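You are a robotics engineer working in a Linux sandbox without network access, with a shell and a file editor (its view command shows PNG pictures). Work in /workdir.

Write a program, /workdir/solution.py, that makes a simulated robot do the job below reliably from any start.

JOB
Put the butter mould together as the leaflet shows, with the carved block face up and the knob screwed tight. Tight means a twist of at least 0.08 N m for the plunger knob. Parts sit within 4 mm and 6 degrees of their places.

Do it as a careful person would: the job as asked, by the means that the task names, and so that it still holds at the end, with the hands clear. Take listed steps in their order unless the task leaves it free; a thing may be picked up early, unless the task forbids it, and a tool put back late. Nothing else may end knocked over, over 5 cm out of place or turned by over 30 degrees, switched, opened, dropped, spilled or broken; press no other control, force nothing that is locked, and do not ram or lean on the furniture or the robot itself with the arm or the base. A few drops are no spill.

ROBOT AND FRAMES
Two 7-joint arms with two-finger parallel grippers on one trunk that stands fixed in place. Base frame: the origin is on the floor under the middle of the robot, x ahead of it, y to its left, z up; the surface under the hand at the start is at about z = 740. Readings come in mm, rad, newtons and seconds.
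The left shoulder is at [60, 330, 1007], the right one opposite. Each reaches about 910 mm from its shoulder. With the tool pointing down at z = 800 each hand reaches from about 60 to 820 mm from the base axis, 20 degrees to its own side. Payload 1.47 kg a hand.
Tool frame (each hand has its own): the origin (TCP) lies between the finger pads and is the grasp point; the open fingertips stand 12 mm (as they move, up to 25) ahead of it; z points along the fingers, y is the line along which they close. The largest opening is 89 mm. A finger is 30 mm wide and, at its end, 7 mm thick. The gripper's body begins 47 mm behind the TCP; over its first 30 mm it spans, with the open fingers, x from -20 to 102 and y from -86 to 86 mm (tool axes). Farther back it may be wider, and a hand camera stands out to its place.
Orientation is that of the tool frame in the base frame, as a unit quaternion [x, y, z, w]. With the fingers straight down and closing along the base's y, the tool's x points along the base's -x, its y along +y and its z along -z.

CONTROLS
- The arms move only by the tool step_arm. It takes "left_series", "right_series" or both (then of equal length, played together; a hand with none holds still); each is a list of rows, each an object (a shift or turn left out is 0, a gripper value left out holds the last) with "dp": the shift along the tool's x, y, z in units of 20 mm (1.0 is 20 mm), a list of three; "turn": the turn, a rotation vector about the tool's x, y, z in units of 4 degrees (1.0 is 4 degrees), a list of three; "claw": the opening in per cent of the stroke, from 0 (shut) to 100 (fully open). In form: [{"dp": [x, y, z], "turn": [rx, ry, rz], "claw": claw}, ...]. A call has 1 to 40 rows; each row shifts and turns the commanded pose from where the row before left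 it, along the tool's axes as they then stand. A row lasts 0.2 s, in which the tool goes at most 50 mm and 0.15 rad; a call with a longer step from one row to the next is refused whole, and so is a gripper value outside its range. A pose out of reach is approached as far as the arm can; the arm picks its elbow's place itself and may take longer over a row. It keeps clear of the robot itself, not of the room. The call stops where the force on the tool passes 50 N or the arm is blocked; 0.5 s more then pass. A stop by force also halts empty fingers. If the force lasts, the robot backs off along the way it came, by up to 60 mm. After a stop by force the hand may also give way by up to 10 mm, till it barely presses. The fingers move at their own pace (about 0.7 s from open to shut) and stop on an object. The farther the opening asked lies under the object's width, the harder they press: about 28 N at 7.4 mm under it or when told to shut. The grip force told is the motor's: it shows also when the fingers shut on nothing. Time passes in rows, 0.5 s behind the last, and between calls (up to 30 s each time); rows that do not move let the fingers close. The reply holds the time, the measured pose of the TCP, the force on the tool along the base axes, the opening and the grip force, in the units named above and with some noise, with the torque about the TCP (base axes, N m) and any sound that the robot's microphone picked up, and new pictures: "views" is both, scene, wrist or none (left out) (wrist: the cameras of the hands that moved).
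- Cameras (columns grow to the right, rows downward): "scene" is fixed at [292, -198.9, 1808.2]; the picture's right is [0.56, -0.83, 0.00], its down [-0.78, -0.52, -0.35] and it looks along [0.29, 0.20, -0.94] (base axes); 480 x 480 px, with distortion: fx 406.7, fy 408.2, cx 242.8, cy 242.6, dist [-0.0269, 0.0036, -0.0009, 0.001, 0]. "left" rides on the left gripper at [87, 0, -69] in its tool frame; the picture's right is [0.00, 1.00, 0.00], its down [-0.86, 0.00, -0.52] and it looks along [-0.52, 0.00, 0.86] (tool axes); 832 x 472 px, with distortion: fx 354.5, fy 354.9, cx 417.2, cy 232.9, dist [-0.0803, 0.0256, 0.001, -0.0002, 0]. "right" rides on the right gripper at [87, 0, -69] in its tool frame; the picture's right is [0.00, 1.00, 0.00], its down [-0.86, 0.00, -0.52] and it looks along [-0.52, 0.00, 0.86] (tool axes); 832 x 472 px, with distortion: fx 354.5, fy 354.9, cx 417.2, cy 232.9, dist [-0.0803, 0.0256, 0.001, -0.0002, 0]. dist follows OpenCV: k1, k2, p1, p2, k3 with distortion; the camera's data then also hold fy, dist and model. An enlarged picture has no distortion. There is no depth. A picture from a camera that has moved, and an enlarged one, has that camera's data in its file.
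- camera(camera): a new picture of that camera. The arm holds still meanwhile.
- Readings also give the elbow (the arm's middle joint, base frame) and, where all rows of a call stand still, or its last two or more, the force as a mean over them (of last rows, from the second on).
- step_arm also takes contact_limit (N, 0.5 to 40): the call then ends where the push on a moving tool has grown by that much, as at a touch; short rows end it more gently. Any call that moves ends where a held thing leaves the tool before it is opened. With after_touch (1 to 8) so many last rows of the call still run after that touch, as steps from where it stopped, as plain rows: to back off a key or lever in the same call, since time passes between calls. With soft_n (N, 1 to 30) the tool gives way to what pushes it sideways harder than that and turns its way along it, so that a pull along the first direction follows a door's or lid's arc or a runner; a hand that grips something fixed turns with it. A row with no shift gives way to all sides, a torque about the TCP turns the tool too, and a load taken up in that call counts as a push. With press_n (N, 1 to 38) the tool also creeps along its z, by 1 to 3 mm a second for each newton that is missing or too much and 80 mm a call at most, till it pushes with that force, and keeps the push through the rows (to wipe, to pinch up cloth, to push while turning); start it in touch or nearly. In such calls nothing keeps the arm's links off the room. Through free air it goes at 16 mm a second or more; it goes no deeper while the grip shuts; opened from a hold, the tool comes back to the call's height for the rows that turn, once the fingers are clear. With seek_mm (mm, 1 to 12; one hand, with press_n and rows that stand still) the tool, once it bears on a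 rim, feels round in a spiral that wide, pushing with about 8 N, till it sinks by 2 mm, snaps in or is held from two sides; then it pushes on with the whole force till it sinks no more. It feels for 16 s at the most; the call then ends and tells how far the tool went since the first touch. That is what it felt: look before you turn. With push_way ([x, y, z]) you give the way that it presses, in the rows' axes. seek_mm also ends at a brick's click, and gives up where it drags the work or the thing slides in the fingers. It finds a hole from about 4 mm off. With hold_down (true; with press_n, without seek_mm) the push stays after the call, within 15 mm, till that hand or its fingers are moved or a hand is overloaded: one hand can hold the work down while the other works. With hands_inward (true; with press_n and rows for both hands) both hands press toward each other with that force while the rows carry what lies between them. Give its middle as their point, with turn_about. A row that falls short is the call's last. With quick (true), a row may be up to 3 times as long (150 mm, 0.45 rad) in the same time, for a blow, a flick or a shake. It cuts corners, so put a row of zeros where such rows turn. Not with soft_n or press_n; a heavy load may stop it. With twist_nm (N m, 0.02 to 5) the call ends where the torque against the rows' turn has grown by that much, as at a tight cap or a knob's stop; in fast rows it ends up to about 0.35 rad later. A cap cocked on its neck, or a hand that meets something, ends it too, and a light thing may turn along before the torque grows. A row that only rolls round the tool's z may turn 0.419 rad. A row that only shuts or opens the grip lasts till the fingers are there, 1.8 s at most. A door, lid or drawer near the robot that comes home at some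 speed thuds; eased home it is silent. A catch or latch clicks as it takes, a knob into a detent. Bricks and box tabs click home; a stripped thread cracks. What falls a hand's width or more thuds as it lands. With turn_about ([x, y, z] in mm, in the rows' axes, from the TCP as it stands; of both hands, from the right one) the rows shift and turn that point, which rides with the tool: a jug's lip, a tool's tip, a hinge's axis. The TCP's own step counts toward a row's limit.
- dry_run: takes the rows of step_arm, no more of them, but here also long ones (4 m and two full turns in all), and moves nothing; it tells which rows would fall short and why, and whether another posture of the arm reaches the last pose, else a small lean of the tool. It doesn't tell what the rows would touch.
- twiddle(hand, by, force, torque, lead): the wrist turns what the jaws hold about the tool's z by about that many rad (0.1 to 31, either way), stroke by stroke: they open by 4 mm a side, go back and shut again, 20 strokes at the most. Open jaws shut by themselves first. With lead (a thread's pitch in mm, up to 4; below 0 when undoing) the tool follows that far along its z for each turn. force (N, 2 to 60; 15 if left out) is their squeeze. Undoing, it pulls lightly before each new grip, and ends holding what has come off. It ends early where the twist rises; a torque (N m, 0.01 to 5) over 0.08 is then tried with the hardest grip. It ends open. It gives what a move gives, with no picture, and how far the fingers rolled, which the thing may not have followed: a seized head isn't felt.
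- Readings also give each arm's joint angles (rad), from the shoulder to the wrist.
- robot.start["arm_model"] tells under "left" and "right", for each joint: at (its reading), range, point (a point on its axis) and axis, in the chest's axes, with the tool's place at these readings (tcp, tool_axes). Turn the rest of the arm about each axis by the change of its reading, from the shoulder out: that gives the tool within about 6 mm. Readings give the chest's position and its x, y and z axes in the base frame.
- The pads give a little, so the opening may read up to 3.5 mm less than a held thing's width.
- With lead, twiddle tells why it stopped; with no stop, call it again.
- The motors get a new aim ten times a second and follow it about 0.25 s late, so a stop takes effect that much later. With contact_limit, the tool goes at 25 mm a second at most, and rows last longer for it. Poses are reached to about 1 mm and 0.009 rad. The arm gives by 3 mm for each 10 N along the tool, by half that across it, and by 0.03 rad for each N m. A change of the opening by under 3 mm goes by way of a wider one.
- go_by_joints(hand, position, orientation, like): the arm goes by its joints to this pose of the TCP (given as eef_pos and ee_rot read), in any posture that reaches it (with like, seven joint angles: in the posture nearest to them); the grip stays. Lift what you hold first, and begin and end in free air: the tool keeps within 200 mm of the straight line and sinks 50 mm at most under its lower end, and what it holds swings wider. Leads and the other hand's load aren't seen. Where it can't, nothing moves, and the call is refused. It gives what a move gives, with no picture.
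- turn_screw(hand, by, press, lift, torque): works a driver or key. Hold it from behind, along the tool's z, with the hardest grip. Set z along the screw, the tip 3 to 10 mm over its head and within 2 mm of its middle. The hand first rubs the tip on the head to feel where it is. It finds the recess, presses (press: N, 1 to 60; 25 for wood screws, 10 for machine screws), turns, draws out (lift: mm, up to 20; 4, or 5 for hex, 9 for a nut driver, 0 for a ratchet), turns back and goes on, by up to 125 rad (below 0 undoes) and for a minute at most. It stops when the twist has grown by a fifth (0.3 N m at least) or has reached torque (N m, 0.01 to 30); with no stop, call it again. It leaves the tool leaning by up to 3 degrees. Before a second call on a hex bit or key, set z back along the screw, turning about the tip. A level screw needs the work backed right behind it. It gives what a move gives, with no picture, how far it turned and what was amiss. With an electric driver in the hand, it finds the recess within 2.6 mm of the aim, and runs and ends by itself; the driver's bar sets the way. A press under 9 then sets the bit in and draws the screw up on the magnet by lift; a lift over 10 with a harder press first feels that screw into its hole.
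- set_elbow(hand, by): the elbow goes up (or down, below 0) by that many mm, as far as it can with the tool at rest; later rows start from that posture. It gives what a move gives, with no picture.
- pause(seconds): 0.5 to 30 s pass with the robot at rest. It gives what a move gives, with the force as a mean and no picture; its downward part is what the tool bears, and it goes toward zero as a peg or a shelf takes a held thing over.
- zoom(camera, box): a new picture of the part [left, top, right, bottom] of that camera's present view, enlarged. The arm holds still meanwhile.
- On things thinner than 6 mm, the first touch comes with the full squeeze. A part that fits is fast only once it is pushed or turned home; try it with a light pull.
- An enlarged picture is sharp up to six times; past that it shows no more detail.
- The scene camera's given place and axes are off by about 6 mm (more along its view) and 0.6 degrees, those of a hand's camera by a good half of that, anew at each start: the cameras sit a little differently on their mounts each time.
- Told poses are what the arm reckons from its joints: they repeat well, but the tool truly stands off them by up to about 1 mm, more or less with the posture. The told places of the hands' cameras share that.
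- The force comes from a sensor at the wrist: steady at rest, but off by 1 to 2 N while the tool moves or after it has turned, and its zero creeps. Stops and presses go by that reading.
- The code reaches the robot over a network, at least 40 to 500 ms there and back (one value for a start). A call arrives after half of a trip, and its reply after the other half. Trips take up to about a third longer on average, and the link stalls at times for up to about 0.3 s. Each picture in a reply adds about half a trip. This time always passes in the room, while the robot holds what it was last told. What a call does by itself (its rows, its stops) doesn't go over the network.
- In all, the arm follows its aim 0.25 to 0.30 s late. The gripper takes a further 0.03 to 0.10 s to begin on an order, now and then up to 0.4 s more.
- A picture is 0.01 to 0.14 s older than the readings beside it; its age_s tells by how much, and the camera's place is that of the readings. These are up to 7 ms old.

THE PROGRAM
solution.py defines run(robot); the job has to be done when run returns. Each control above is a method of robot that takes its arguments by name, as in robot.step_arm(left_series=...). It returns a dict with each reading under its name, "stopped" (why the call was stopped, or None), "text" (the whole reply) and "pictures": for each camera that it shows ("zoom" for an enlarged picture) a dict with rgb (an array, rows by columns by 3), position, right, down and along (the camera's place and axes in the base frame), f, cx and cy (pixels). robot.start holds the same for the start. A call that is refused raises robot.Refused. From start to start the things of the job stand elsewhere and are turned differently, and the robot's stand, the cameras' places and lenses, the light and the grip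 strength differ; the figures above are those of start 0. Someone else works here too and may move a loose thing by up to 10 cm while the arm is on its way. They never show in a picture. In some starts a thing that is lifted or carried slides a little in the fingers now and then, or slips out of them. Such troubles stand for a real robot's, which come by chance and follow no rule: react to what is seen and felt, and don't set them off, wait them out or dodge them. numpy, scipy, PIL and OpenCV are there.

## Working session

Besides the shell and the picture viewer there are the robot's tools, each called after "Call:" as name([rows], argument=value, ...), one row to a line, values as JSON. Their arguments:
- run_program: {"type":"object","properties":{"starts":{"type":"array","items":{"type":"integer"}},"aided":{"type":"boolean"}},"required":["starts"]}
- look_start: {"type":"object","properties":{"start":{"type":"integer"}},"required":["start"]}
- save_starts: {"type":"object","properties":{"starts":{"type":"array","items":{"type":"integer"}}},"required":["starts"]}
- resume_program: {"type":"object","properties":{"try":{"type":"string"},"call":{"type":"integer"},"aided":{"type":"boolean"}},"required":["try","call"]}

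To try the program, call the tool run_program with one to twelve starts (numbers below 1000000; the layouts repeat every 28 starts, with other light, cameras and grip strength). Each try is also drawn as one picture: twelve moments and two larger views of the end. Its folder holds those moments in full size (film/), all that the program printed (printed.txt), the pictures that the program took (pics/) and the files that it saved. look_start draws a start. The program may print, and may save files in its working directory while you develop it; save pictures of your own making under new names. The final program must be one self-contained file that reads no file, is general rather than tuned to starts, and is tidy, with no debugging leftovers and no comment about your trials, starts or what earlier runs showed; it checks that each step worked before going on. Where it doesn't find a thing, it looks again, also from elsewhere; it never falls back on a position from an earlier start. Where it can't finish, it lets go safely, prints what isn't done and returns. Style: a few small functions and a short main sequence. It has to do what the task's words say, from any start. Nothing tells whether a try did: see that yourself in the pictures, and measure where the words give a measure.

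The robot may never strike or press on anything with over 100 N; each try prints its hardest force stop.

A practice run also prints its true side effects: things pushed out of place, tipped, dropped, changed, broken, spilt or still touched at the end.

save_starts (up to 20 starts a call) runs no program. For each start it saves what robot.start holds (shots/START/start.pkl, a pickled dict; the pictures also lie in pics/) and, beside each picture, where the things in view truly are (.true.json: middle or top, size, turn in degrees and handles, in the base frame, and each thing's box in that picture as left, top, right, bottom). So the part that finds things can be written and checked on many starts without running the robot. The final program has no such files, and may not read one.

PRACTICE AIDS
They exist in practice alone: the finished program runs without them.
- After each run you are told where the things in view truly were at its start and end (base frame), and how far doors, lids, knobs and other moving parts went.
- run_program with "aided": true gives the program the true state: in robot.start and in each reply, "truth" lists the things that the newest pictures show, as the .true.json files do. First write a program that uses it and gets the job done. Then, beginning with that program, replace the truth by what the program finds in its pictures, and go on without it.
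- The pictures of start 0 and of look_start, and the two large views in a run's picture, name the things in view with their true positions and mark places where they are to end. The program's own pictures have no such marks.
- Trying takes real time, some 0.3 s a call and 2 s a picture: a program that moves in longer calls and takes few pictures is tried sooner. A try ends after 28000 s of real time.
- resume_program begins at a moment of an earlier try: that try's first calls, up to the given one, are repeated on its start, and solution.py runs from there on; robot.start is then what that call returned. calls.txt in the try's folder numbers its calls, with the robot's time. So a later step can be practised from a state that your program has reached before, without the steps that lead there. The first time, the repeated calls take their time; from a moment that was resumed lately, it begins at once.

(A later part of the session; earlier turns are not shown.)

```bash
cd /workdir && wc -l src/* && cat mk.sh && cat src/a_head* src/b_shape* src/c_see*
```

```text
   83 src/a_head.py
  150 src/b_shape.py
  254 src/c_see.py
  121 src/c_tumbled.py
  176 src/d_arm.py
  158 src/e_bench.py
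   87 src/f_hand.py
  129 src/f_shift.py
  295 src/g_job.py
 1453 total
#!/bin/bash
# mk.sh | mk.sh final | mk.sh RUN CALL
cd /workdir; if [ "$1" = final ]; then cat src/*.py > solution.py; else cat src/*.py dbg.py > solution.py
if [ -n "$2" ]; then echo "RESUME = $2, '$(cat runs/$1*/state$2.b64)'" >> solution.py; else echo "RESUME = None" >> solution.py; fi; fi
python3 -c "import ast;ast.parse(open('solution.py').read())"; date
"""Puts the butter mould together: block, long sides, end pieces, yokes, plunger, knob.

Lengths are in mm and angles in radians. A pose is a 4 x 4 matrix in the robot's base frame; most helpers
also take a stack of poses. Parts are found by laying their outlines on the edges in the hands' pictures.
"""
import collections
import contextlib
import functools
import itertools

import cv2
import numpy as np
from numpy.linalg import inv
from scipy.ndimage import binary_erosion, grey_closing
from scipy.optimize import least_squares
from scipy.spatial.transform import Rotation

TABLE = 740.0
DEG = np.pi / 180
SAME = np.eye(4)


class Trouble(Exception):
    """A step did not go as planned."""


def vector(*coordinates):
    return np.stack(np.broadcast_arrays(*coordinates), -1).astype(float)


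def pose(xyz=(0, 0, 0), rotvec=(0, 0, 0)):
    xyz, rotvec = np.broadcast_arrays(xyz, rotvec)
    T = np.zeros(xyz.shape[:-1] + (4, 4)) + SAME
    T[..., :3, :3], T[..., :3, 3] = Rotation.from_rotvec(rotvec.astype(float)).as_matrix(), xyz
    return T


def flat(x, y, z, yaw=0.0):
    return pose(vector(x, y, z), vector(0, 0, yaw))


def apply(T, points):
    return np.asarray(points) @ T[..., :3, :3].swapaxes(-1, -2) + (T[:3, 3] if T.ndim == 2 else T[:, None, :3, 3])


def rotvec(T):
    return Rotation.from_matrix(T[..., :3, :3]).as_rotvec()


def heading(T):
    return np.arctan2(T[..., 1, 0], T[..., 0, 0])


def lean(T):
    """The angle between the pose's z and the vertical, up or down."""
    return np.arccos(abs(T[..., 2, 2]).clip(max=1))


def upright(T):
    return flat(*T[:3, 3], heading(T))


def lifted(T, height):
    return flat(0, 0, height) @ T


def about(point, T):
    """The motion T, made about this point."""
    return pose(point) @ T @ pose(np.negative(point))


def norm(v):
    return np.linalg.norm(v, axis=-1)


def unit(v):
    return v / norm(v)[..., None]


def bearing(angle):
    return vector(np.cos(angle), np.sin(angle), 0)


# ---------------------------------------------------------------- shapes

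def box(x, y, z):
    """A box as its two corners; a single number is a width about the middle."""
    return np.array([(-s / 2, s / 2) if np.isscalar(s) else sorted(s) for s in (x, y, z)], float).T


def mirrored(b, axis):
    other = b.copy()
    other[:, axis] = -b[::-1, axis]
    return [b, other]


class Shape:
    """Boxes with boxes cut from them, and a turned profile of (radius, z). The origin is under its middle."""

    def __init__(self, name, solids=(), cuts=(), turned=(), edges=()):
        self.name, self.turned = name, np.array(turned, float).reshape(-1, 2)
        self.boxes, self.edges = np.zeros((0, 2, 3)), np.array(edges, float).reshape(-1, 3, 3)
        self.solids, self.cuts = np.reshape(solids, (-1, 2, 3)), np.reshape(cuts, (-1, 2, 3))
        if len(solids):
            self.carve()
        rings = [(r * np.cos(a), r * np.sin(a), z) for r, z in turned for a in np.arange(16) * np.pi / 8]
        self.points = np.vstack([self.edges[:, 0], self.edges[:, 1], np.reshape(rings, (-1, 3))])
        self.bounds = np.array([self.points.min(0), self.points.max(0)])
        self.middle = self.bounds.mean(0)

    def carve(self):
        """Splits the shape into cells, and keeps the full cells and the creases between them."""
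        corners = np.vstack([self.solids, self.cuts]).clip(self.solids.min((0, 1)), self.solids.max((0, 1)))
        lines = [np.unique(corners[..., k]) for k in range(3)]
        low, high = (np.stack(np.meshgrid(*[g[s] for g in lines], indexing="ij"), -1)
                     for s in (slice(-1), slice(1, None)))
        full = within(self.solids, (low + high) / 2) & ~within(self.cuts, (low + high) / 2)
        self.boxes = np.stack([low[full], high[full]], 1)
        edges = []
        for order in ([0, 1, 2], [1, 2, 0], [2, 0, 1]):
            filled, (a, b, c) = np.pad(full.transpose(order), 1).astype(int), (lines[k] for k in order)
            for j, k in np.ndindex(len(b), len(c)):
                around = filled[:, j:j + 2, k:k + 2]
                crease = np.flatnonzero(np.diff(around.sum((1, 2)) % 2))
                for first, last in crease.reshape(-1, 2):
                    four = around[first + 1]
                    out = 0, four[0].sum() - four[1].sum(), four[:, 0].sum() - four[:, 1].sum()
                    edges.append(np.array([(a[first], b[j], c[k]), (a[last], b[j], c[k]), out])[:, np.argsort(order)])
        self.edges = np.vstack([self.edges, edges])

    def contains(self, points):
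        inside = within(self.solids, points) & ~within(self.cuts, points)
        if len(self.turned):
            inside |= norm(points[..., :2]) <= np.interp(points[..., 2], *self.turned.T[::-1], left=-1, right=-1)
        return inside

    def skin(self):
        """Points all over the surface, close together."""
        grid = vector(*np.ix_(*[np.linspace(low, high, int((high - low) / 1.7) + 2) for low, high in self.bounds.T]))
        inside = self.contains(grid)
        return grid[inside & ~binary_erosion(inside)]

    def sample(self):
        """The corners and a few points between them."""
        return np.vstack([np.unique(self.points, axis=0), np.random.default_rng(0).permutation(self.skin)[:150]])

    def outline(self, eye, step):
        """Points on the lines that may show from the eye, with their tangents and outward directions."""
        lines, found = list(self.edges), []
        for (r0, z0), (r1, z1) in zip(self.turned, self.turned[1:]):
            facing = (r0 + (r1 - r0) * (eye[2] - z0) / (z1 - z0)) / norm(eye[:2]) if z1 != z0 else 2
            for side in (-1, 1) if abs(facing) < 1 else ():
                angle = np.arctan2(eye[1], eye[0]) + side * np.arccos(facing)
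                out = np.array([np.cos(angle), np.sin(angle), 0])
                lines.append((r0 * out + (0, 0, z0), r1 * out + (0, 0, z1), 2 * out))
        for a, b, out in lines:
            s = spread(norm(b - a), step)
            found.append(np.broadcast_arrays(a + s * (b - a), (b - a) / norm(b - a), out))
        for r, z in self.turned:
            angle = 2 * np.pi * spread(2 * np.pi * r, step)
            out = np.cos(angle) * (1, 0, 0) + np.sin(angle) * (0, 1, 0)
            found.append((r * out + (0, 0, z), np.cross((0, 0, 1), out), 2 * out + (0, 0, 0.5)))
        return np.concatenate(found, 1)

    def hides(self, points, eye):
        """Which of the points this shape hides from the eye."""
        ray = eye - points + 1e-9
        hidden = crosses(self.bounds[None], points, ray)
        hidden[hidden] = crosses(self.boxes, points[hidden], ray[hidden])
        for (r0, z0), (r1, z1) in zip(self.turned, self.turned[1:]):
            t0, t1 = np.sort([(z - points[:, 2]) / ray[:, 2] for z in (z0, z1)], 0).clip(0, 1)
            nearest = -(points[:, :2] * ray[:, :2]).sum(1) / (ray[:, :2] ** 2).sum(1)
            for t in (t0, t1, nearest.clip(t0, t1)) if z1 != z0 else ():
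                at = points + t[:, None] * ray
                hidden |= (t1 > t0) & (norm(at[:, :2]) < r0 + (r1 - r0) * (at[:, 2] - z0) / (z1 - z0))
        return hidden


def within(boxes, points):
    x, y, z = np.moveaxis(points, -1, 0).copy()
    inside = np.zeros(x.shape, bool)
    for (x0, y0, z0), (x1, y1, z1) in boxes:
        inside |= (x >= x0) & (x <= x1) & (y >= y0) & (y <= y1) & (z >= z0) & (z <= z1)
    return inside


def crosses(boxes, points, rays):
    a, b = ((boxes[:, k] - points[:, None]) / rays[:, None] for k in (0, 1))
    return (np.minimum(a, b).max(2).clip(0) < np.maximum(a, b).min(2).clip(max=1)).any(1)


def spread(length, step):
    """Fractions along a line, clear of its ends."""
    n = max(1, int(length / step))
    return (np.arange(n)[:, None] + 0.5) / n


BASE = Shape("base", [box(220, 140, (0, 30))],
             mirrored(box(181.4, (25.4, 39.6), (22, 30)), 1) + [box(100.7, 50.8, (26, 30))])
REST = Shape("rest", [box(120, 190, (0, 6)), box(50, 190, (6, 24))],
             [box(50, (y - 7.2, y + 7.2), (6, 24)) for y in (-75, -25, 25, 75)])
BLOCK = Shape("block", [box(99, 51, (0, 16))], edges=[  # the border line on its carved face
    [(side * x0, side * y0, 16), (side * x1, side * y1, 16), (0, 0, 1)] for side in (-1, 1) for rim in (0, 1)
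    for x0, y0, x1, y1 in [(44.5 + rim, -17, 44.5 + rim, 17), (-41, 20.4 + rim, 41, 20.4 + rim)]])
SIDE = Shape("side", [box(180, 13, (0, 60))],
             mirrored(box((49.8, 62.6), (2.6, 6.5), (8, 60)), 0) + mirrored(box((67.6, 84.8), 13, (55, 60)), 0))
END = Shape("end piece", [box(58.8, 12, (0, 64))], mirrored(box((26.6, 29.4), 12, (0, 2.8)), 0))
YOKE = Shape("yoke", [box(102.6, 16, (0, 58))], [box(79.4, 16, (0, 24))])
PLUNGER = Shape("plunger", [box(98.4, 50.4, (0, 12.2))],
                turned=[(12, 12.2), (12, 66.3), (11, 67.4), (5.8, 67.4), (5.8, 77.9), (4.9, 79)])
KNOB = Shape("knob", turned=[(14, 0), (14, 18.4), (19.8, 18.4), (21, 25.5), (20, 32.5), (12, 39)])
PADS = Shape("outline of the open fingers", edges=[
    np.multiply(line, (1, side, 1)) for side in (-1, 1) for line in [
        [(-10, 44.4, 10.5), (12, 44.4, 10.5), (0, -1, 1)], [(-14.3, 44.4, -23), (-14.3, 44.4, 7), (-1, -1, 0)],
        [(16.7, 51.4, -6), (16.7, 51.4, 8), (1, 1, 0)]]])


def fingertip(opening):
    """How far the fingertips stand ahead of the TCP."""
    return np.sqrt(55 ** 2 - (opening / 2 - 8) ** 2) - 29.5


@functools.lru_cache
def fingers(opening):
    """The fingers and the gripper's body in the tool frame, a little too large."""
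    tip, y = fingertip(opening), opening / 2
    return Shape("fingers", mirrored(box(35, (y - 1, y + 9), (tip - 43, tip + 1.5)), 1)
                 + mirrored(box(22, (y, y + 15), (tip - 43, tip - 8)), 1)
                 + mirrored(box(35, (min(y, 12) - 1, y + 22), (-47, tip - 38)), 1) + [box(46, 172, (-77, -38))])


# ---------------------------------------------------------------- seeing

WOOD, OTHER, GREEN, DARK = range(4)
SURE = 0.55
CELL = 2.5
GRID = np.stack(np.meshgrid(np.arange(150, 1050, CELL), np.arange(-750, 750, CELL), indexing="ij"), -1)


class View:
    """A picture from a hand's camera, with its pixels sorted into wood, table and the like."""

    def __init__(self, arm):
        self.arm, self.lens, self.tool = arm, arm.reading["pictures"][arm.name], arm.tool
        self.hand = [(fingers(round(arm.opening)), self.tool)]
        rgb = self.lens["rgb"].astype(np.float32)
        self.tone = cv2.GaussianBlur(np.sqrt(rgb), (0, 0), 0.7)
        smooth = cv2.GaussianBlur(rgb, (0, 0), 0.8) + 4
        red = np.log(smooth[..., 0] / smooth[..., 1])
        green = red < min(np.percentile(red, 3) + 0.08, -0.09)
        red -= np.median(red[green]) if green.any() else -0.19
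        self.kind = np.select([red > 0.225, red < 0.07, smooth[..., 1] < 0.45 * np.percentile(smooth[..., 1], 70)],
                              [WOOD, GREEN, DARK], OTHER).astype(np.uint8)

    @property
    def camera(self):
        return self.tool @ self.arm.mount

    def pixel(self, x, y, z):
        """Column and row of a point in the camera's frame."""
        x, y = ((side / z.clip(1)).clip(-2, 2) for side in (x, y))
        k1, k2, p1, p2, _ = self.lens["dist"]
        r2 = x * x + y * y
        gain = 1 + (k1 + k2 * r2) * r2 + 2 * p1 * y + 2 * p2 * x
        return self.lens["f"] * (x * gain + p2 * r2) + self.lens["cx"], self.lens["fy"] * (y * gain + p1 * r2) + self.lens["cy"]

    def project(self, points, camera=None):
        points = apply(inv(self.camera if camera is None else camera), points)
        return np.stack(self.pixel(*np.moveaxis(points, -1, 0)), -1)

    def kind_at(self, points):
        at = np.atleast_2d(self.project(points).astype(np.float32).T)
        return cv2.remap(self.kind, np.atleast_2d(at[0]), np.atleast_2d(at[1]), cv2.INTER_NEAREST,
                         borderValue=DARK).T.reshape(points.shape[:-1])

    def visible(self, items, others):
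        """The outline points of the items, a list of (shape, pose), that nothing known hides."""
        eye, found = self.camera[:3, 3], []
        for shape, T in items:
            step = np.clip(norm(eye - T[:3, 3]) / 70, 1.5, 5)
            points, tangents, outward = shape.outline(apply(inv(T), eye), step)
            found.append((apply(T, points), tangents @ T[:3, :3].T, outward @ T[:3, :3].T))
        found = np.concatenate(found, 1)
        at = self.project(found[0])
        found = found[:, ((at > 5) & (at < np.array(self.kind.shape[::-1]) - 6)).all(1)]
        for shape, T in [*items, *others, *self.hand]:
            found = found[:, ~shape.hides(apply(inv(T), found[0] + 0.1 * found[2]), apply(inv(T), eye))]
        return found

    def edges(self, points, tangents, reach):
        """Across each point: the line's normal, and strength and exact offset of the edges within reach pixels."""
        at = self.project(points)
        along = self.project(points + 0.1 * tangents) - at
        along /= norm(along)[:, None] + 1e-12
        normal, offsets = along[:, ::-1] * (-1, 1), np.arange(-reach - 2, reach + 3)
        probe = (at[:, None, None] + offsets[:, None, None] * normal[:, None, None]
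                 + np.linspace(-2, 2, 3)[:, None] * along[:, None, None]).reshape(len(at), -1, 2).astype(np.float32)
        tone = cv2.remap(self.tone, probe[..., 0], probe[..., 1], cv2.INTER_CUBIC, borderMode=cv2.BORDER_REPLICATE)
        tone = tone.reshape(len(at), -1, 3, 3).mean(2)
        slope = norm(tone[:, 2:] - tone[:, :-2]) / 2
        a, b, c = slope[:, :-2], slope[:, 1:-1], slope[:, 2:]
        strength = ((b >= a) & (b > c)) * (b - 0.08).clip(0) / (b + 0.15)
        return normal, strength, offsets[2:-2] + (0.5 * (a - c) / np.minimum(a - 2 * b + c, -1e-6)).clip(-0.5, 0.5)


def placed(T, items):
    return [(shape, T @ place) for shape, place in items]


def gather(views, items, T, others, slack, sigmas):
    """Edge profiles round the items at T, and how each point shifts across its line as T changes by its slack."""
    rows = []
    for view in views:
        points, tangents, _ = view.visible(placed(T, items), others)
        if len(points) > 5:
            shifts = [view.project(apply(T @ pose(*(1e-3 * d).reshape(2, 3)) @ inv(T), points)) for d in np.diag(slack)]
            rows.append((view, points, tangents, (np.stack(shifts, 1) - view.project(points)[:, None]) * 1e3))
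    if not rows:
        return None
    reach = int(min(3 + sigmas * np.percentile(np.concatenate([norm(norm(r[3])) for r in rows]), 80), 70))
    found = []
    for view, points, tangents, shifts in rows:
        normal, strength, offset = view.edges(points, tangents, reach)
        found.append((np.einsum("nkd,nd->nk", shifts, normal), strength, offset))
    return [np.concatenate(f) for f in zip(*found)]


def nearest_edges(strength, offset, guess, width):
    """For each point the edge that best suits the guessed offset: its offset and its weight."""
    weight = strength / (1 + ((offset - guess[:, None]) / width) ** 2) ** 2
    best = np.arange(len(guess)), weight.argmax(1)
    return offset[best], weight[best]


def settle(shift, strength, offset, change, prior, widths):
    """Robust least squares for the change of pose, in units of its slack; also how well the edges then agree."""
    for width in widths:
        seen, weight = nearest_edges(strength, offset, shift @ change, width)
        change = np.linalg.solve(shift.T @ (shift * weight[:, None]) + np.eye(6), shift.T @ (weight * seen) - prior)
    return change, nearest_edges(strength, offset, shift @ change, 1.2)[1].mean()


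def search(shift, strength, offset):
    """The change of pose, within about two slacks, that lays the outline on the most edges."""
    every = slice(None, None, 1 + len(shift) // 400)
    shift, strength, offset = shift[every], strength[every], offset[every]
    reach = strength.shape[1] // 2
    near = cv2.GaussianBlur(cv2.dilate(strength.astype(np.float32), np.ones((1, 3))), (15, 1), 0.6 + reach / 25)
    tries = np.random.default_rng(0).normal(size=(4000, 6)) * np.linspace(0, 1.3, 4000)[:, None] ** 0.4
    at = (tries @ shift.T + reach + 0.5).astype(int).clip(0, 2 * reach)
    best = np.argsort(-near[np.arange(len(shift)), at].mean(1))[:16]
    return max((settle(shift, strength, offset, c, 0, (4, 2.5, 1.5, 1.2)) for c in tries[best]), key=lambda s: s[1])[0]


def fit(views, items, T, others, slack, frame=None):
    """Lays rigidly joined items on the pictures' edges near pose T. Returns the pose and the share that agrees.

    The slack tells how far T may be off along and about the frame's axes (mm and degrees), by default level ones.
    """
    frame = upright(T) if frame is None else frame
    lie, slack, total = inv(frame) @ T, np.multiply(slack, [1] * 3 + [DEG] * 3), np.zeros(6)
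    for sigmas in (2, 0, 0):
        seen = gather(views, placed(lie, items), frame, others, slack, sigmas)
        if seen is None:
            return T, 0.0
        change = search(*seen) if sigmas else settle(*seen, np.zeros(6), total, (1.5, 1, 0.8))[0]
        frame, total = frame @ pose(*(change * slack).reshape(2, 3)), total + change
    return frame @ lie, agreement(views, placed(frame @ lie, items), others).mean()


def refit(views, items, T, others, slack, frame=None, sinks=(0,)):
    """Like fit, but it stays close to T unless a pose farther off, or sunk by so much, agrees clearly better."""
    kept = fit(views, items, T, others, np.multiply(slack, 0.15), frame)
    moved = max((fit(views, items, lifted(T, -sink), others, slack, frame) for sink in sinks), key=lambda f: f[1])
    return moved if moved[1] > kept[1] + 0.04 else kept


def agreement(views, items, others):
    """A mark for each point of the items' outline: 1 on an edge, 0 off it, 1 less where the table shows through."""
    marks = [np.zeros(8)]
    for view in views:
        points, tangents, outward = view.visible(items, others)
        if len(points) > 5:
            _, strength, offset = view.edges(points, tangents, 3)
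            weight = nearest_edges(strength, offset, np.zeros(len(points)), 1.8)[1]
            marks.append((weight / 0.3).clip(0, 1) - (view.kind_at(points - 2 * outward) == GREEN))
    return np.concatenate(marks)


def sighting(view, items, T, others, slack):
    """Points of the items at T, where their edges truly show in the view, and the edges' weighted normals."""
    U, share = fit([view], items, T, others, slack)
    points, tangents, _ = view.visible(placed(U, items), others)
    if share < SURE or len(points) < 40:
        return None
    normal, strength, offset = view.edges(points, tangents, 3)
    off, weight = nearest_edges(strength, offset, np.zeros(len(points)), 1)
    return apply(T @ inv(U), points), view.project(points) + off[:, None] * normal, normal * np.sqrt(weight)[:, None]


def calibrate(arm, views, groups):
    """Finds how the arm's camera truly sits, from its own fingers and from things, as (items, pose), seen all round."""
    views, seen = [view for view in views if view.arm is arm], []
    loose = 5 if len(groups) == 1 else 1.5
    slack = loose, loose, 0.7 * loose, 0.3, 0.3, 0.3 * loose
    for (k, view), (n, (items, T)) in itertools.product(enumerate(views), enumerate(groups)):
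        others = [item for m, (i, U) in enumerate(groups) if m != n for item in placed(U, i)]
        seen.append((k, n, sighting(view, items, T, others, slack)))
    first = arm.first_view
    pads = sighting(first, [(PADS, SAME)], first.tool, (), (loose, loose, loose, 0, 0, 0.4))
    slack = np.r_[[3] * 3, [0.35 * DEG] * 3, ([0.2] * 3 + [0.02 * DEG] * 3) * len(views), [5, 5, 3 * DEG] * len(groups)]

    def misfit(x):
        change = (x * slack).reshape(-1, 3)
        mount = arm.told_mount @ pose(*change[:2])
        cameras = [view.tool @ pose(*change[2 * k + 2:2 * k + 4]) @ mount for k, view in enumerate(views)]
        moves = [T @ flat(dx, dy, 0, turn) @ inv(T) for (_, T), (dx, dy, turn) in zip(groups, change[-len(groups):])]
        sights = [(views[k], inv(moves[n]) @ cameras[k], 0.4, *s) for k, n, s in seen if s]
        sights += [(first, first.tool @ mount, 2.5, *pads)] if pads else []
        return np.concatenate([x] + [weight * ((view.project(points, camera) - at) * normal).sum(1)
                                     for view, camera, weight, points, at, normal in sights])

    best = least_squares(misfit, np.zeros(len(slack)), loss="soft_l1", max_nfev=12).x * slack
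    arm.mount = arm.told_mount @ pose(best[:3], best[3:6])


def level(views, height):
    """For each cell of the grid at this height over the table, how many views show each kind."""
    points = np.dstack([GRID, np.full(GRID.shape[:2], TABLE + height)]).astype(np.float32)
    kinds = np.array([view.kind_at(points) for view in views])
    return [(kinds == kind).sum(0) for kind in (WOOD, OTHER, GREEN)]


def wood_map(views):
    """The cells over which there may be wood, by all the views."""
    return np.any([(wood > other) & (green == 0) for wood, other, green in (level(views, h) for h in (7, 28, 45))], 0)


def cells(points, corner=GRID[0, 0], size=GRID.shape[:2]):
    return tuple(((points[..., k] - corner[k]) / CELL + 0.5).astype(int).clip(0, size[k] - 1) for k in (0, 1))


def footprint(items, corner=GRID[0, 0], size=GRID.shape[:2]):
    """The height of the items over each cell, 0 where there is none."""
    heights = np.zeros(size)
    for shape, T in items:
        points = apply(T, shape.skin)
        np.maximum.at(heights, cells(points, corner, size), points[:, 2] - TABLE)
    return heights


def grown(grid, margin):
    size = 2 * round(margin / CELL) + 1
    return cv2.dilate(grid.astype(np.float32), cv2.getStructuringElement(cv2.MORPH_ELLIPSE, (size, size)))


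def distance_to(grid):
    return CELL * cv2.distanceTransform(np.uint8(grid == 0), cv2.DIST_L2, 5)


def guesses(wood, items, turn, count=4):
    """Poses at which the upright items best fill a patch of wood with no wood round it."""
    radius = max(norm(apply(T, shape.points)[:, :2]).max() for shape, T in items) + 16
    half, scores = int(radius / CELL), []
    yaws = np.arange(0, turn, min(7 / radius, 12 * DEG)) if turn else [0]
    for yaw in yaws:
        inside = footprint(placed(flat(0, 0, TABLE, yaw), items), (-half * CELL,) * 2, (2 * half + 1,) * 2) > 0
        ring = grown(inside, 12) - grown(inside, 3)
        scores.append(cv2.filter2D(wood, -1, np.float32(inside / inside.sum() - ring / ring.sum())))
    best, found = np.max(scores, 0), []
    while len(found) < count and best.max() > 0.45:
        i, j = np.unravel_index(best.argmax(), best.shape)
        found.append(flat(*GRID[i, j], TABLE, yaws[np.argmax([s[i, j] for s in scores])]))
        best[norm(GRID - GRID[i, j]) < 0.6 * radius] = 0
    return found


def detect(views, wood, items, others):
    """The upright pose on the table at which the items best agree with the views, and the share that agrees."""
    free = np.float32(wood & (grown(footprint(others), 3) == 0))
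    turn = 0 if items[0][0] is KNOB else np.pi * min(len(items), 2)
    fits = [fit(views, items, T, others, (4, 4, 0, 0, 0, 4 * bool(turn))) for T in guesses(free, items, turn)]
    return max(fits, key=lambda f: f[1], default=(SAME, 0))
```

```bash
cd /workdir && cat src/c_tumbled* src/d_arm* src/e_bench*
```

```text
# ---------------------------------------------------------------- finding a part that lies anyhow

TURNS = pose(rotvec=Rotation.create_group("O").as_rotvec())
# The ways to rest on the table, and how many regrips each lies from upright: upright, on an end, flat, upside down.
LIES = pose(rotvec=np.array([(0, 0, 0), (0, 1, 0), (0, -1, 0), (1, 0, 0), (-1, 0, 0), (2, 0, 0)]) * np.pi / 2)
REGRIPS = np.array([0, 1, 1, 2, 2, 2])


@functools.lru_cache
def sketches(shape):
    """For 12 x 24 directions of view: some points of the shape's outline, their tangents, and its length."""
    lines, lengths = [], []
    for up, around in (np.array(list(np.ndindex(12, 24))) + 0.5) * 15 * DEG:
        eye = shape.middle + 250 * vector(np.sin(up) * np.cos(around), np.sin(up) * np.sin(around), np.cos(up))
        line = shape.outline(eye, 3)
        line = line[:2, ~shape.hides(line[0] + 0.1 * line[2], eye)]
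        lines.append(line[:, (spread(40, 1)[:, 0] * line.shape[1]).astype(int)].reshape(-1, 3))
        lengths.append(line.shape[1])
    return np.float32(lines), np.array(lengths)


def stray_edges(view, others):
    """For each of eight directions, how far each pixel is from an edge of wood that nothing known explains."""
    tone = cv2.GaussianBlur(view.tone, (0, 0), 0.8)
    dx, dy = (cv2.Sobel(tone, -1, k, 1 - k) for k in (1, 0))
    direction = np.arctan2(2 * (dx * dy).sum(2), (dx * dx - dy * dy).sum(2)) / 2 + np.pi / 2
    edges = cv2.Canny(np.int16(100 * dx), np.int16(100 * dy), 80, 140, L2gradient=True)
    edges *= cv2.dilate(np.uint8(view.kind == WOOD), np.ones((5, 5)))
    points, tangents, _ = view.visible(others, [])
    cv2.polylines(edges, np.int32(view.project(np.stack([points - 2.5 * tangents, points + 2.5 * tangents], 1)) + 0.5),
                  False, 0, 3)
    return np.array([cv2.distanceTransform(np.uint8((edges == 0) | (abs(np.sin(direction - way)) > 0.33)), cv2.DIST_L2, 3)
                     for way in spread(8, 1) * np.pi])


def reward_maps(view, distances, blur):
    """What an outline's point earns at each pixel, by its direction."""
    green = cv2.distanceTransform(np.uint8(view.kind == GREEN), cv2.DIST_L2, 3)
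    rewards = 1 / (1 + (distances / blur) ** 2) - 0.15 - (green / blur - 0.5).clip(0, 1) * 0.5
    return np.pad(rewards[:, 1:-1, 1:-1], ((0, 0), (1, 1), (1, 1)))


def score(views, rewards, shape, poses):
    """How well the shape's outline at each of many poses lies on the stray edges."""
    lines, lengths = sketches(shape)
    total = np.zeros(len(poses))
    for view, reward in zip(views, rewards):
        T = np.float32(inv(view.camera) @ poses)
        eye = -(T[:, None, :3, 3] @ T[:, :3, :3])[:, 0] - shape.middle
        up, around = np.arccos(eye[:, 2] / (norm(eye) + 0.01)), np.arctan2(eye[:, 1], eye[:, 0])
        nearest = (up // (15 * DEG) * 24 + around // (15 * DEG) % 24).astype(int)
        points, tangents = np.split(T[:, :3, :3] @ lines[nearest].swapaxes(1, 2), 2, 2)
        points = points + T[:, :3, 3:]
        along = tangents[:, :2] * points[:, 2:] - points[:, :2] * tangents[:, 2:]
        way = (np.arctan2(along[:, 1], along[:, 0]) * (8 / np.pi) + 8).astype(int) % 8
        u, v = (np.int32(at + 0.5).clip(0, size - 1) for at, size in zip(view.pixel(*points.swapaxes(0, 1)), reward.shape[::-1]))
        total += reward[way, v, u].mean(1) * lengths[nearest]
    return total


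def dropped(shape, spots, heights, random):
    """Poses of the shape over these spots, turned at random, and resting on the table or on what stands there."""
    n = len(spots)
    squared = flat(0, 0, 0, random.uniform(0, 2 * np.pi, n)) @ TURNS[random.integers(24, size=n)]
    poses = pose(vector(*spots.T, 0), random.normal(size=(n, 3)) * random.choice([0, 0.2, 0.7], (n, 1))) @ squared
    poses = poses @ pose(-shape.middle)
    points = apply(np.float32(poses), np.float32(shape.sample[::4]))
    on_table = -apply(poses, np.unique(shape.points, axis=0))[..., 2].min(1)
    on_things = np.maximum(on_table, (heights[cells(points)] - points[..., 2]).max(1))
    return lifted(poses, TABLE + on_table + (on_things - on_table) * random.uniform(-0.3, 2, n).clip(0, 1))


def climb(views, strays, shape, poses, random):
    """Improves the best of the poses by small random changes, against ever sharper edges."""
    for blur, keep in ((9, 400), (6, 200), (4, 80), (2.5, 40)):
        rewards = [reward_maps(view, stray, blur) for view, stray in zip(views, strays)]
        scores = np.concatenate([score(views, rewards, shape, some) for some in np.array_split(poses, 1 + len(poses) // 3000)])
        poses = poses[np.argsort(-scores)[:keep]]
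        for _ in range(8):
            steps = random.normal(size=(keep * 16, 6)) * random.uniform(0, blur / 2, (keep * 16, 1))
            steps[::16] = 0
            tries = poses.repeat(16, 0) @ about(shape.middle, pose(steps[:, :3], steps[:, 3:] / 30))
            poses = tries[16 * np.arange(keep) + score(views, rewards, shape, tries).reshape(keep, 16).argmax(1)]
    return poses[np.argsort(-score(views, rewards, shape, poses))]


def foot_down(views, T):
    """An end piece's pose, turned over if its foot is at the other end. The foot has clipped corners."""
    contrast = 0
    for view in views:
        face = 6 * np.sign(apply(inv(T), view.camera[:3, 3])[1])
        at = np.float32(view.project(apply(T, [[(x * (29.4 - inset), face, 32 + z * (32 - inset))
                                                for z in (-1, 1) for x in (-1, 1)] for inset in (1, 4)])))
        corner, inner = cv2.remap(view.tone, at[..., 0], at[..., 1], cv2.INTER_LINEAR)
        contrast += norm(corner - inner) @ (1, 1, -1, -1)
    right = T[2, 2] > 0 if lean(T) < 45 * DEG else contrast > 0
    return T if right else T @ about(END.middle, LIES[-1])


def find(views, shape, near, others):
    """The pose of a part that has fallen or been moved near this point, and the share that agrees."""
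    random, heights = np.random.default_rng(0), footprint(others)
    wood = GRID[wood_map(views) & (heights == 0)]
    spots = np.vstack([near[:2] + random.normal(size=(60000, 2)) * random.choice([20, 50], (60000, 1)),
                       random.choice(wood, 40000) if len(wood) else wood])
    poses = np.concatenate([dropped(shape, some, heights, random) for some in np.array_split(spots, 20)])
    poses = climb(views, [stray_edges(view, others) for view in views], shape, poses, random)
    size, items = np.ptp(shape.bounds, axis=0), [(shape, SAME)]
    flips = [about(shape.middle, T) for T in TURNS if norm(abs(T[:3, :3] @ size) - size) < 10]

    def refined(T):
        return fit(views, items, T, others, (1.5, 1.5, 1.5, 2, 2, 2), pose(apply(T, shape.middle)))

    def support(T):
        return (agreement(views, placed(T, items), others) - 0.5).sum()

    best = max((refined(T)[0] for T in poses[[0, 1, 3, 8, 20]]), key=support)
    best, share = max((refined(best @ flip) for flip in flips), key=lambda f: support(f[0]))
    return foot_down(views, best) if shape is END else best, share


# ---------------------------------------------------------------- arms

STRETCH = 640.0
OPEN = 88.8


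def tool_pose(xyz, yaw, tilt=0.0):
    """Fingers down, the tool's x (the camera's side) heading yaw; with tilt the fingers point towards that side."""
    return pose(xyz, vector(0, 0, yaw)) @ pose(rotvec=(np.pi, 0, 0)) @ pose(rotvec=(0, tilt, 0))


def rows_through(poses, opening=None):
    grip = {} if opening is None else {"claw": float(np.clip(100 * opening / OPEN, 0, 100))}
    return [{"dp": (step[:3, 3] / 20).tolist(), "turn": (rotvec(step) / (4 * DEG)).tolist(), **grip}
            for step in inv(poses[:-1]) @ poses[1:]]


class Arm:
    """One arm with its camera. It keeps the pose last ordered (aim), and the part held with its pose in the tool."""

    def __init__(self, robot, name):
        self.robot, self.name, self.reading = robot, name, robot.start
        self.shoulder = np.add(robot.start["chest position"], robot.start["arm_model"][name]["point"][1])
        self.outward = np.sign(self.shoulder[1])
        self.home = tool_pose((400, 430 * self.outward, 1030), 0)
        self.aim, self.parked, self.cramped = self.tool, False, False
        self.part, self.hold, self.width = None, SAME, 0
        self.first_view = View(self)
        self.first_view.hand, lens = [], self.first_view.lens
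        axes = Rotation.from_matrix(np.c_[lens["right"], lens["down"], lens["along"]])
        self.mount = self.told_mount = inv(self.tool) @ pose(lens["position"], axes.as_rotvec())

    @property
    def tool(self):
        turn = Rotation.from_quat(self.reading[self.name + "_ee_rot"])
        return pose(self.reading[self.name + "_eef_pos"], turn.as_rotvec())

    @property
    def opening(self):
        return self.reading[self.name + "_grip_width"]

    @property
    def holding(self):
        return self.part is not None and abs(self.opening - self.width + 1) < 4.5

    def call(self, control, **arguments):
        try:
            self.reading = {**self.reading, **getattr(self.robot, control)(**arguments)}
        except self.robot.Refused as refusal:
            raise Trouble(f"{control} was refused: {refusal}")
        return self.reading["stopped"] or ""

    def step(self, rows, **options):
        """Plays the rows; returns whether the touch asked for ended them."""
        for first in range(0, len(rows), 40):
            stopped = self.call("step_arm", **{self.name + "_series": rows[first:first + 40]}, **options)
            slipped = self.part and not self.holding
            if "as much as was asked" in stopped and not slipped:
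                return True
            if stopped or slipped:
                self.aim = self.tool
                raise Trouble(f"the {self.part.shape.name} slipped out" if slipped else f"the {self.name} arm {stopped}")
        return False

    def look(self):
        self.call("camera", camera=self.name)
        return View(self)

    def unrolled(self, xyz, axis):
        """The tool's pose with this place and axis when the last joint is near its middle."""
        out = unit((xyz - 247 * axis - self.shoulder) * (1, 1, 0))
        x = out - (axis - (0, 0, 1)) * (out * axis).sum(-1, keepdims=True) / (1.0001 - axis[..., 2:])
        T, y = pose(xyz), unit(np.cross(axis, x))
        T[..., :3, :3] = np.stack([np.cross(y, axis), y, axis], -1)
        return T

    def roll(self, T):
        return heading(self.unrolled(T[..., :3, 3], T[..., :3, 2]).swapaxes(-1, -2) @ T)

    def wrist(self, T):
        return self.unrolled(T[..., :3, 3], T[..., :3, 2])[..., :3, :] @ (-76, 0, -247, 1)

    def stretch(self, T):
        return norm(self.wrist(T) - self.shoulder)

    def reaches(self, T, spare=0):
        wrist, axis = self.wrist(T), T[..., :3, 2]
        stretch, out = norm(wrist - self.shoulder), unit((wrist - self.shoulder) * (1, 1, 0))
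        return ((stretch > 240) & (stretch < STRETCH - spare) & (wrist[..., 0] > 180) & (abs(self.roll(T)) < 140 * DEG)
                & (axis[..., 2] < -0.17) & ((axis * out).sum(-1) > -0.6) & (abs(np.cross(axis, out)[..., 2]) < 0.7))

    def path(self, goal, pace):
        """Poses along the straight line to the goal, turning the way that the last joint allows."""
        start = self.aim
        turn = norm(rotvec(inv(start) @ goal))
        n = int(max(norm(goal[:3, 3] - start[:3, 3]), 150 * turn) / pace) + 1
        while True:
            line = np.linspace(start, goal, n + 1)
            rolls = np.linspace(self.roll(start), self.roll(goal), n + 1)
            poses = self.unrolled(line[:, :3, 3], unit(line[:, :3, 2])) @ flat(0, 0, 0, rolls)
            if norm(rotvec(inv(poses[:-1]) @ poses[1:])).max() < 0.145:
                return poses
            n += 1 + n // 8

    def follow(self, poses, opening=None, touch=None):
        """Goes through the poses. With touch (N) it returns whether it met something on a straight way."""
        self.parked = False
        if self.step(rows_through(poses, opening), **({"contact_limit": touch} if touch else {})):
            way = (poses[-1] - poses[0])[:3, 3]
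            share = np.clip((self.tool - poses[0])[:3, 3] @ way / (way @ way), 0, 1)
            self.aim = poses[round(share * (len(poses) - 1))].copy()
            self.aim[:3, 3] = poses[0][:3, 3] + share * way
            return True
        off = inv(poses[-1]) @ self.tool
        self.aim = poses[-1] @ pose(0.5 * off[:3, 3], 0.5 * rotvec(off))
        return False

    def feel(self, goal, touch, pace=2):
        return self.follow(self.path(goal, pace), touch=touch)

    def miss(self, goal):
        off = inv(goal) @ self.tool
        return norm(off[:3, 3]) + 60 * norm(rotvec(off))

    def go(self, goal, pace=35, within=3.0):
        """Moves through free air, and makes sure that the tool arrives."""
        for _ in range(3):
            if self.miss(goal) > within:
                self.follow(self.path(goal, pace))
        if self.miss(goal) > 6:
            self.aim, self.cramped = self.tool, True
            raise Trouble(f"the {self.name} arm fell short of its aim")

    def wipe(self, poses, force):
        """Goes through level poses while it presses down lightly."""
        self.step(rows_through(poses), press_n=force, push_way=(-self.aim[2, :3]).tolist())
        self.aim = lifted(poses[-1], self.tool[2, 3] - poses[-1][2, 3])

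    def grip(self, opening):
        self.step(rows_through(np.array([SAME] * 3), opening))

    def park(self):
        """Rests beside the work."""
        self.go(lifted(self.aim, max(0, 960 - self.aim[2, 3])), 40)
        self.go(self.home, 45, within=6)
        self.parked = True

    def unwind(self):
        """Rises, and goes to its resting place in a posture with the elbow up."""
        self.cramped = False
        if self.aim[2, 3] < 950:
            self.follow(self.path(lifted(self.aim, 960 - self.aim[2, 3]), 20))
        self.call("go_by_joints", hand=self.name, position=self.home[:3, 3].tolist(), like=[0, -0.3, 0, 2.1, 0, 1.3, 0],
                  orientation=Rotation.from_matrix(self.home[:3, :3]).as_quat().tolist())
        self.aim, self.parked = self.home, True


@functools.lru_cache
def hand_points(opening):
    """Points on the underside of the fingers, the gripper's body and the camera, in the tool frame."""
    tip, y, span = fingertip(opening), opening / 2, 45 + opening / 2
    layers = [(-16, 16, y, y + 8, tip), (-9, 9, y, y + 13, tip - 10), (-16, 16, y, y + 8, tip - 20),
              (-17, 17, y, y + 22, tip - 38), (-22, 22, 0, span, -45), (22, 104, 0, 45, -45),
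              (-45, 104, 0, span, -80), (-50, 104, 0, 50, -130)]
    return np.array([(x, side * y, z) for x0, x1, y0, y1, z in layers for side in (-1, 1)
                     for x in np.linspace(x0, x1, 2 + int((x1 - x0) // max(12, 5 - z / 5)))
                     for y in np.linspace(y0, y1, 2 + int((y1 - y0) // max(12, 5 - z / 5)))])


def clearance(arm, heights, poses, points):
    """How far the wrist, and these points of the tool, stay over what stands under them at each pose."""
    ball = np.vstack([60 * bearing(np.arange(8) * np.pi / 4) - (0, 0, 45), (0, 0, -75)])
    points = np.concatenate([apply(poses, points), arm.wrist(poses)[:, None] + ball], 1)
    return (points[..., 2] - TABLE - heights[cells(points)]).min(1)


# ---------------------------------------------------------------- the bench

RACK = [(END, flat(0, -75, 6)), (END, flat(0, -25, 6)), (SIDE, flat(0, 25, 6, np.pi)), (SIDE, flat(0, 75, 6, np.pi))]
SURVEY = [((600, 350, 1040), 0, 36), ((510, 310, 1060), 95, 12), ((600, 80, 1040), -23, 28), ((480, -120, 1060), -100, 15)]


class Thing:
    """A shape where it was last seen, with the parts that sit in it."""

    def __init__(self, shape, T, fitted=()):
        self.shape, self.pose, self.fitted, self.lost = shape, T, list(fitted), False

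    @property
    def items(self):
        return [(self.shape, SAME), *self.fitted]


class Bench:
    """The two arms and what is known of the things on the table."""

    def __init__(self, robot):
        self.arms, self.random = [Arm(robot, name) for name in ("left", "right")], np.random.default_rng(0)
        self.things, self.base, self.rest, self.busy, self.tight = [], None, None, None, False
        self.unknown = self.clutter = None

    def others(self, *but):
        return [item for thing in self.things if not (thing in but or thing.lost) for item in placed(thing.pose, thing.items)]

    def relief(self, *but):
        """The height of what stands on each cell. A thing that is lost may be anywhere near its last place."""
        lost = [item for thing in self.things if thing.lost and thing not in but for item in placed(thing.pose, thing.items)]
        return np.maximum(footprint(self.others(*but)), cv2.dilate(footprint(lost), np.ones((75, 75))))

    def heights(self, margin, *but, over=2.5):
        heights = grown(self.relief(*but), margin)
        return heights + over * (heights > 0)

    def nearest_arm(self, point):
        return min(self.arms, key=lambda arm: norm(point - arm.shoulder))

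    def make_room(self, arm):
        for other in self.arms:
            if other is not arm and not other.parked:
                other.park()


def travel(bench, arm, goal, opening=None):
    """Up, across over what stands on the way, and down to the goal. A part is carried low, so that it cannot fall far."""
    bench.make_room(arm)
    points = hand_points(round(max(arm.opening, opening or 0)))
    if arm.part:
        points = np.vstack([points, apply(arm.hold, arm.part.shape.sample)])
    poses = arm.path(goal, 15 if arm.part else 32)
    safe = poses[:, 2, 3] + 15 - clearance(arm, bench.heights(12, arm.part, over=9), poses, points)
    safe = grey_closing(safe, 5) if arm.part else np.maximum(safe.max(), poses[:, 2, 3])
    safe[[0, -1]] = np.maximum(safe, poses[:, 2, 3])[[0, -1]]
    rows = np.arange(len(poses))
    poses[:, 2, 3] = (safe - 30 * abs(rows[:, None] - rows)).max(1)
    arm.go(poses[0], 15)
    arm.follow(np.concatenate([[arm.aim], poses[1:]]), opening)
    arm.go(poses[-1])
    arm.go(goal, 15)


def survey(bench, offset=(0, 0, 0)):
    """Pictures of the whole table from both hands."""
    views = []
    for arm, ((x, y, z), yaw, tilt) in itertools.product(bench.arms, SURVEY):
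        travel(bench, arm, tool_pose(np.add((x, y * arm.outward, z), offset), yaw * arm.outward * DEG, tilt * DEG), 10)
        views.append(arm.look())
    return views


def look_round(bench, point):
    """Pictures of a place from four sides."""
    arm, views = bench.nearest_arm(point), []
    out = (point - arm.shoulder) * (1, 1, 0)
    for yaw in np.arctan2(out[1], out[0]) + (np.array([-110, -37, 37, 110]) + bench.random.uniform(-8, 8)) * DEG:
        spot = out + 70 * bearing(yaw)
        spot = unit(spot) * np.clip(norm(spot), 380, 620)
        tilt = np.clip(31 * DEG + np.arctan(((out - spot) @ bearing(yaw) - 87) / 260), 0, 40 * DEG)
        travel(bench, arm, tool_pose((*(arm.shoulder + spot)[:2], 965), yaw, tilt), OPEN)
        views.append(arm.look())
    return views


def take_stock(bench, offset):
    """Finds the parts, and whatever else stands on the table."""
    bench.things = []
    views = survey(bench, offset)
    base, _ = detect(views, wood_map(views), [(BASE, SAME)], [])
    for arm in bench.arms:
        calibrate(arm, views, [([(BASE, SAME)], base)])
    wood = wood_map(views)
    for shape in (BASE, REST, PLUNGER, BLOCK, YOKE, YOKE, KNOB):
        thing = Thing(shape, SAME, RACK if shape is REST else ())
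        thing.pose, share = detect(views, wood, thing.items, bench.others())
        if share < SURE:
            raise Trouble(f"the {shape.name} is not found")
        bench.things.append(thing)
    for arm in bench.arms:
        calibrate(arm, views, [(thing.items, thing.pose) for thing in bench.things])
    for thing in bench.things:
        thing.pose, _ = fit(views, thing.items, thing.pose, bench.others(thing), (3, 3, 0, 0, 0, 2))
    wood, other, green = level(views, 0)
    unknown = (green == 0) & (grown(footprint(bench.others()), 20) == 0)
    bench.unknown, bench.clutter = (cv2.morphologyEx(np.uint8(grid), cv2.MORPH_OPEN, np.ones((9, 9)))
                                    for grid in (unknown, unknown & (wood + other > 0)))
    bench.base, bench.rest = bench.things[:2]


def settled(shape, T):
    """The pose without the slight lean and height that a fit leaves on a thing that rests squarely."""
    k = abs(T[2, :3]).argmax()
    level_it = np.cross(T[:3, k] * np.sign(T[2, k]), (0, 0, 1))
    if norm(level_it) * norm(shape.bounds[1] - shape.middle) < 1.8:
        T = about(apply(T, shape.middle), pose(rotvec=level_it)) @ T
    low = apply(T, shape.points)[:, 2].min() - TABLE
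    return lifted(T, -low) if low < 2.5 else T


def update(bench, views, things):
    """Checks each of these things that is in view against where it should be, and finds those that are not there."""
    doubtful = []
    for thing in things:
        others, T, share = bench.others(thing), thing.pose, 0
        if not thing.lost:
            if len(agreement(views, placed(T, thing.items), others)) < 150:
                continue
            T, share = refit(views, thing.items, T, others, (3, 3, 2, 1.5, 1.5, 2))
        if share > 0.7:
            thing.pose = settled(thing.shape, T)
        else:
            thing.lost = True
            doubtful.append((thing, (T, share + 0.05)))
    for thing, near_old in doubtful:
        others = bench.others()
        found = (detect(views, wood_map(views), thing.items, others) if thing.shape in (BASE, REST)
                 else find(views, thing.shape, apply(thing.pose, thing.shape.middle), others))
        T, share = max(found, near_old, key=lambda f: f[1])
        if share > SURE:
            thing.pose, _ = fit(views, thing.items, settled(thing.shape, T), others, (2, 2, 0, 0, 0, 1))
            thing.lost = False


def look_again(bench, point):
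    """Finds out how things stand round this point, and all over the table if something is not there."""
    views = look_round(bench, point)
    update(bench, views, [bench.base, bench.rest])
    if not bench.base.lost:
        bench.things += [Thing(*item) for item in placed(bench.base.pose, bench.base.fitted)]
        bench.base.fitted = []
    update(bench, views, bench.things[2:])
    lost = [thing for thing in bench.things if thing.lost]
    if lost:
        update(bench, survey(bench, bench.random.uniform(-20, 20, 3)), lost)
```

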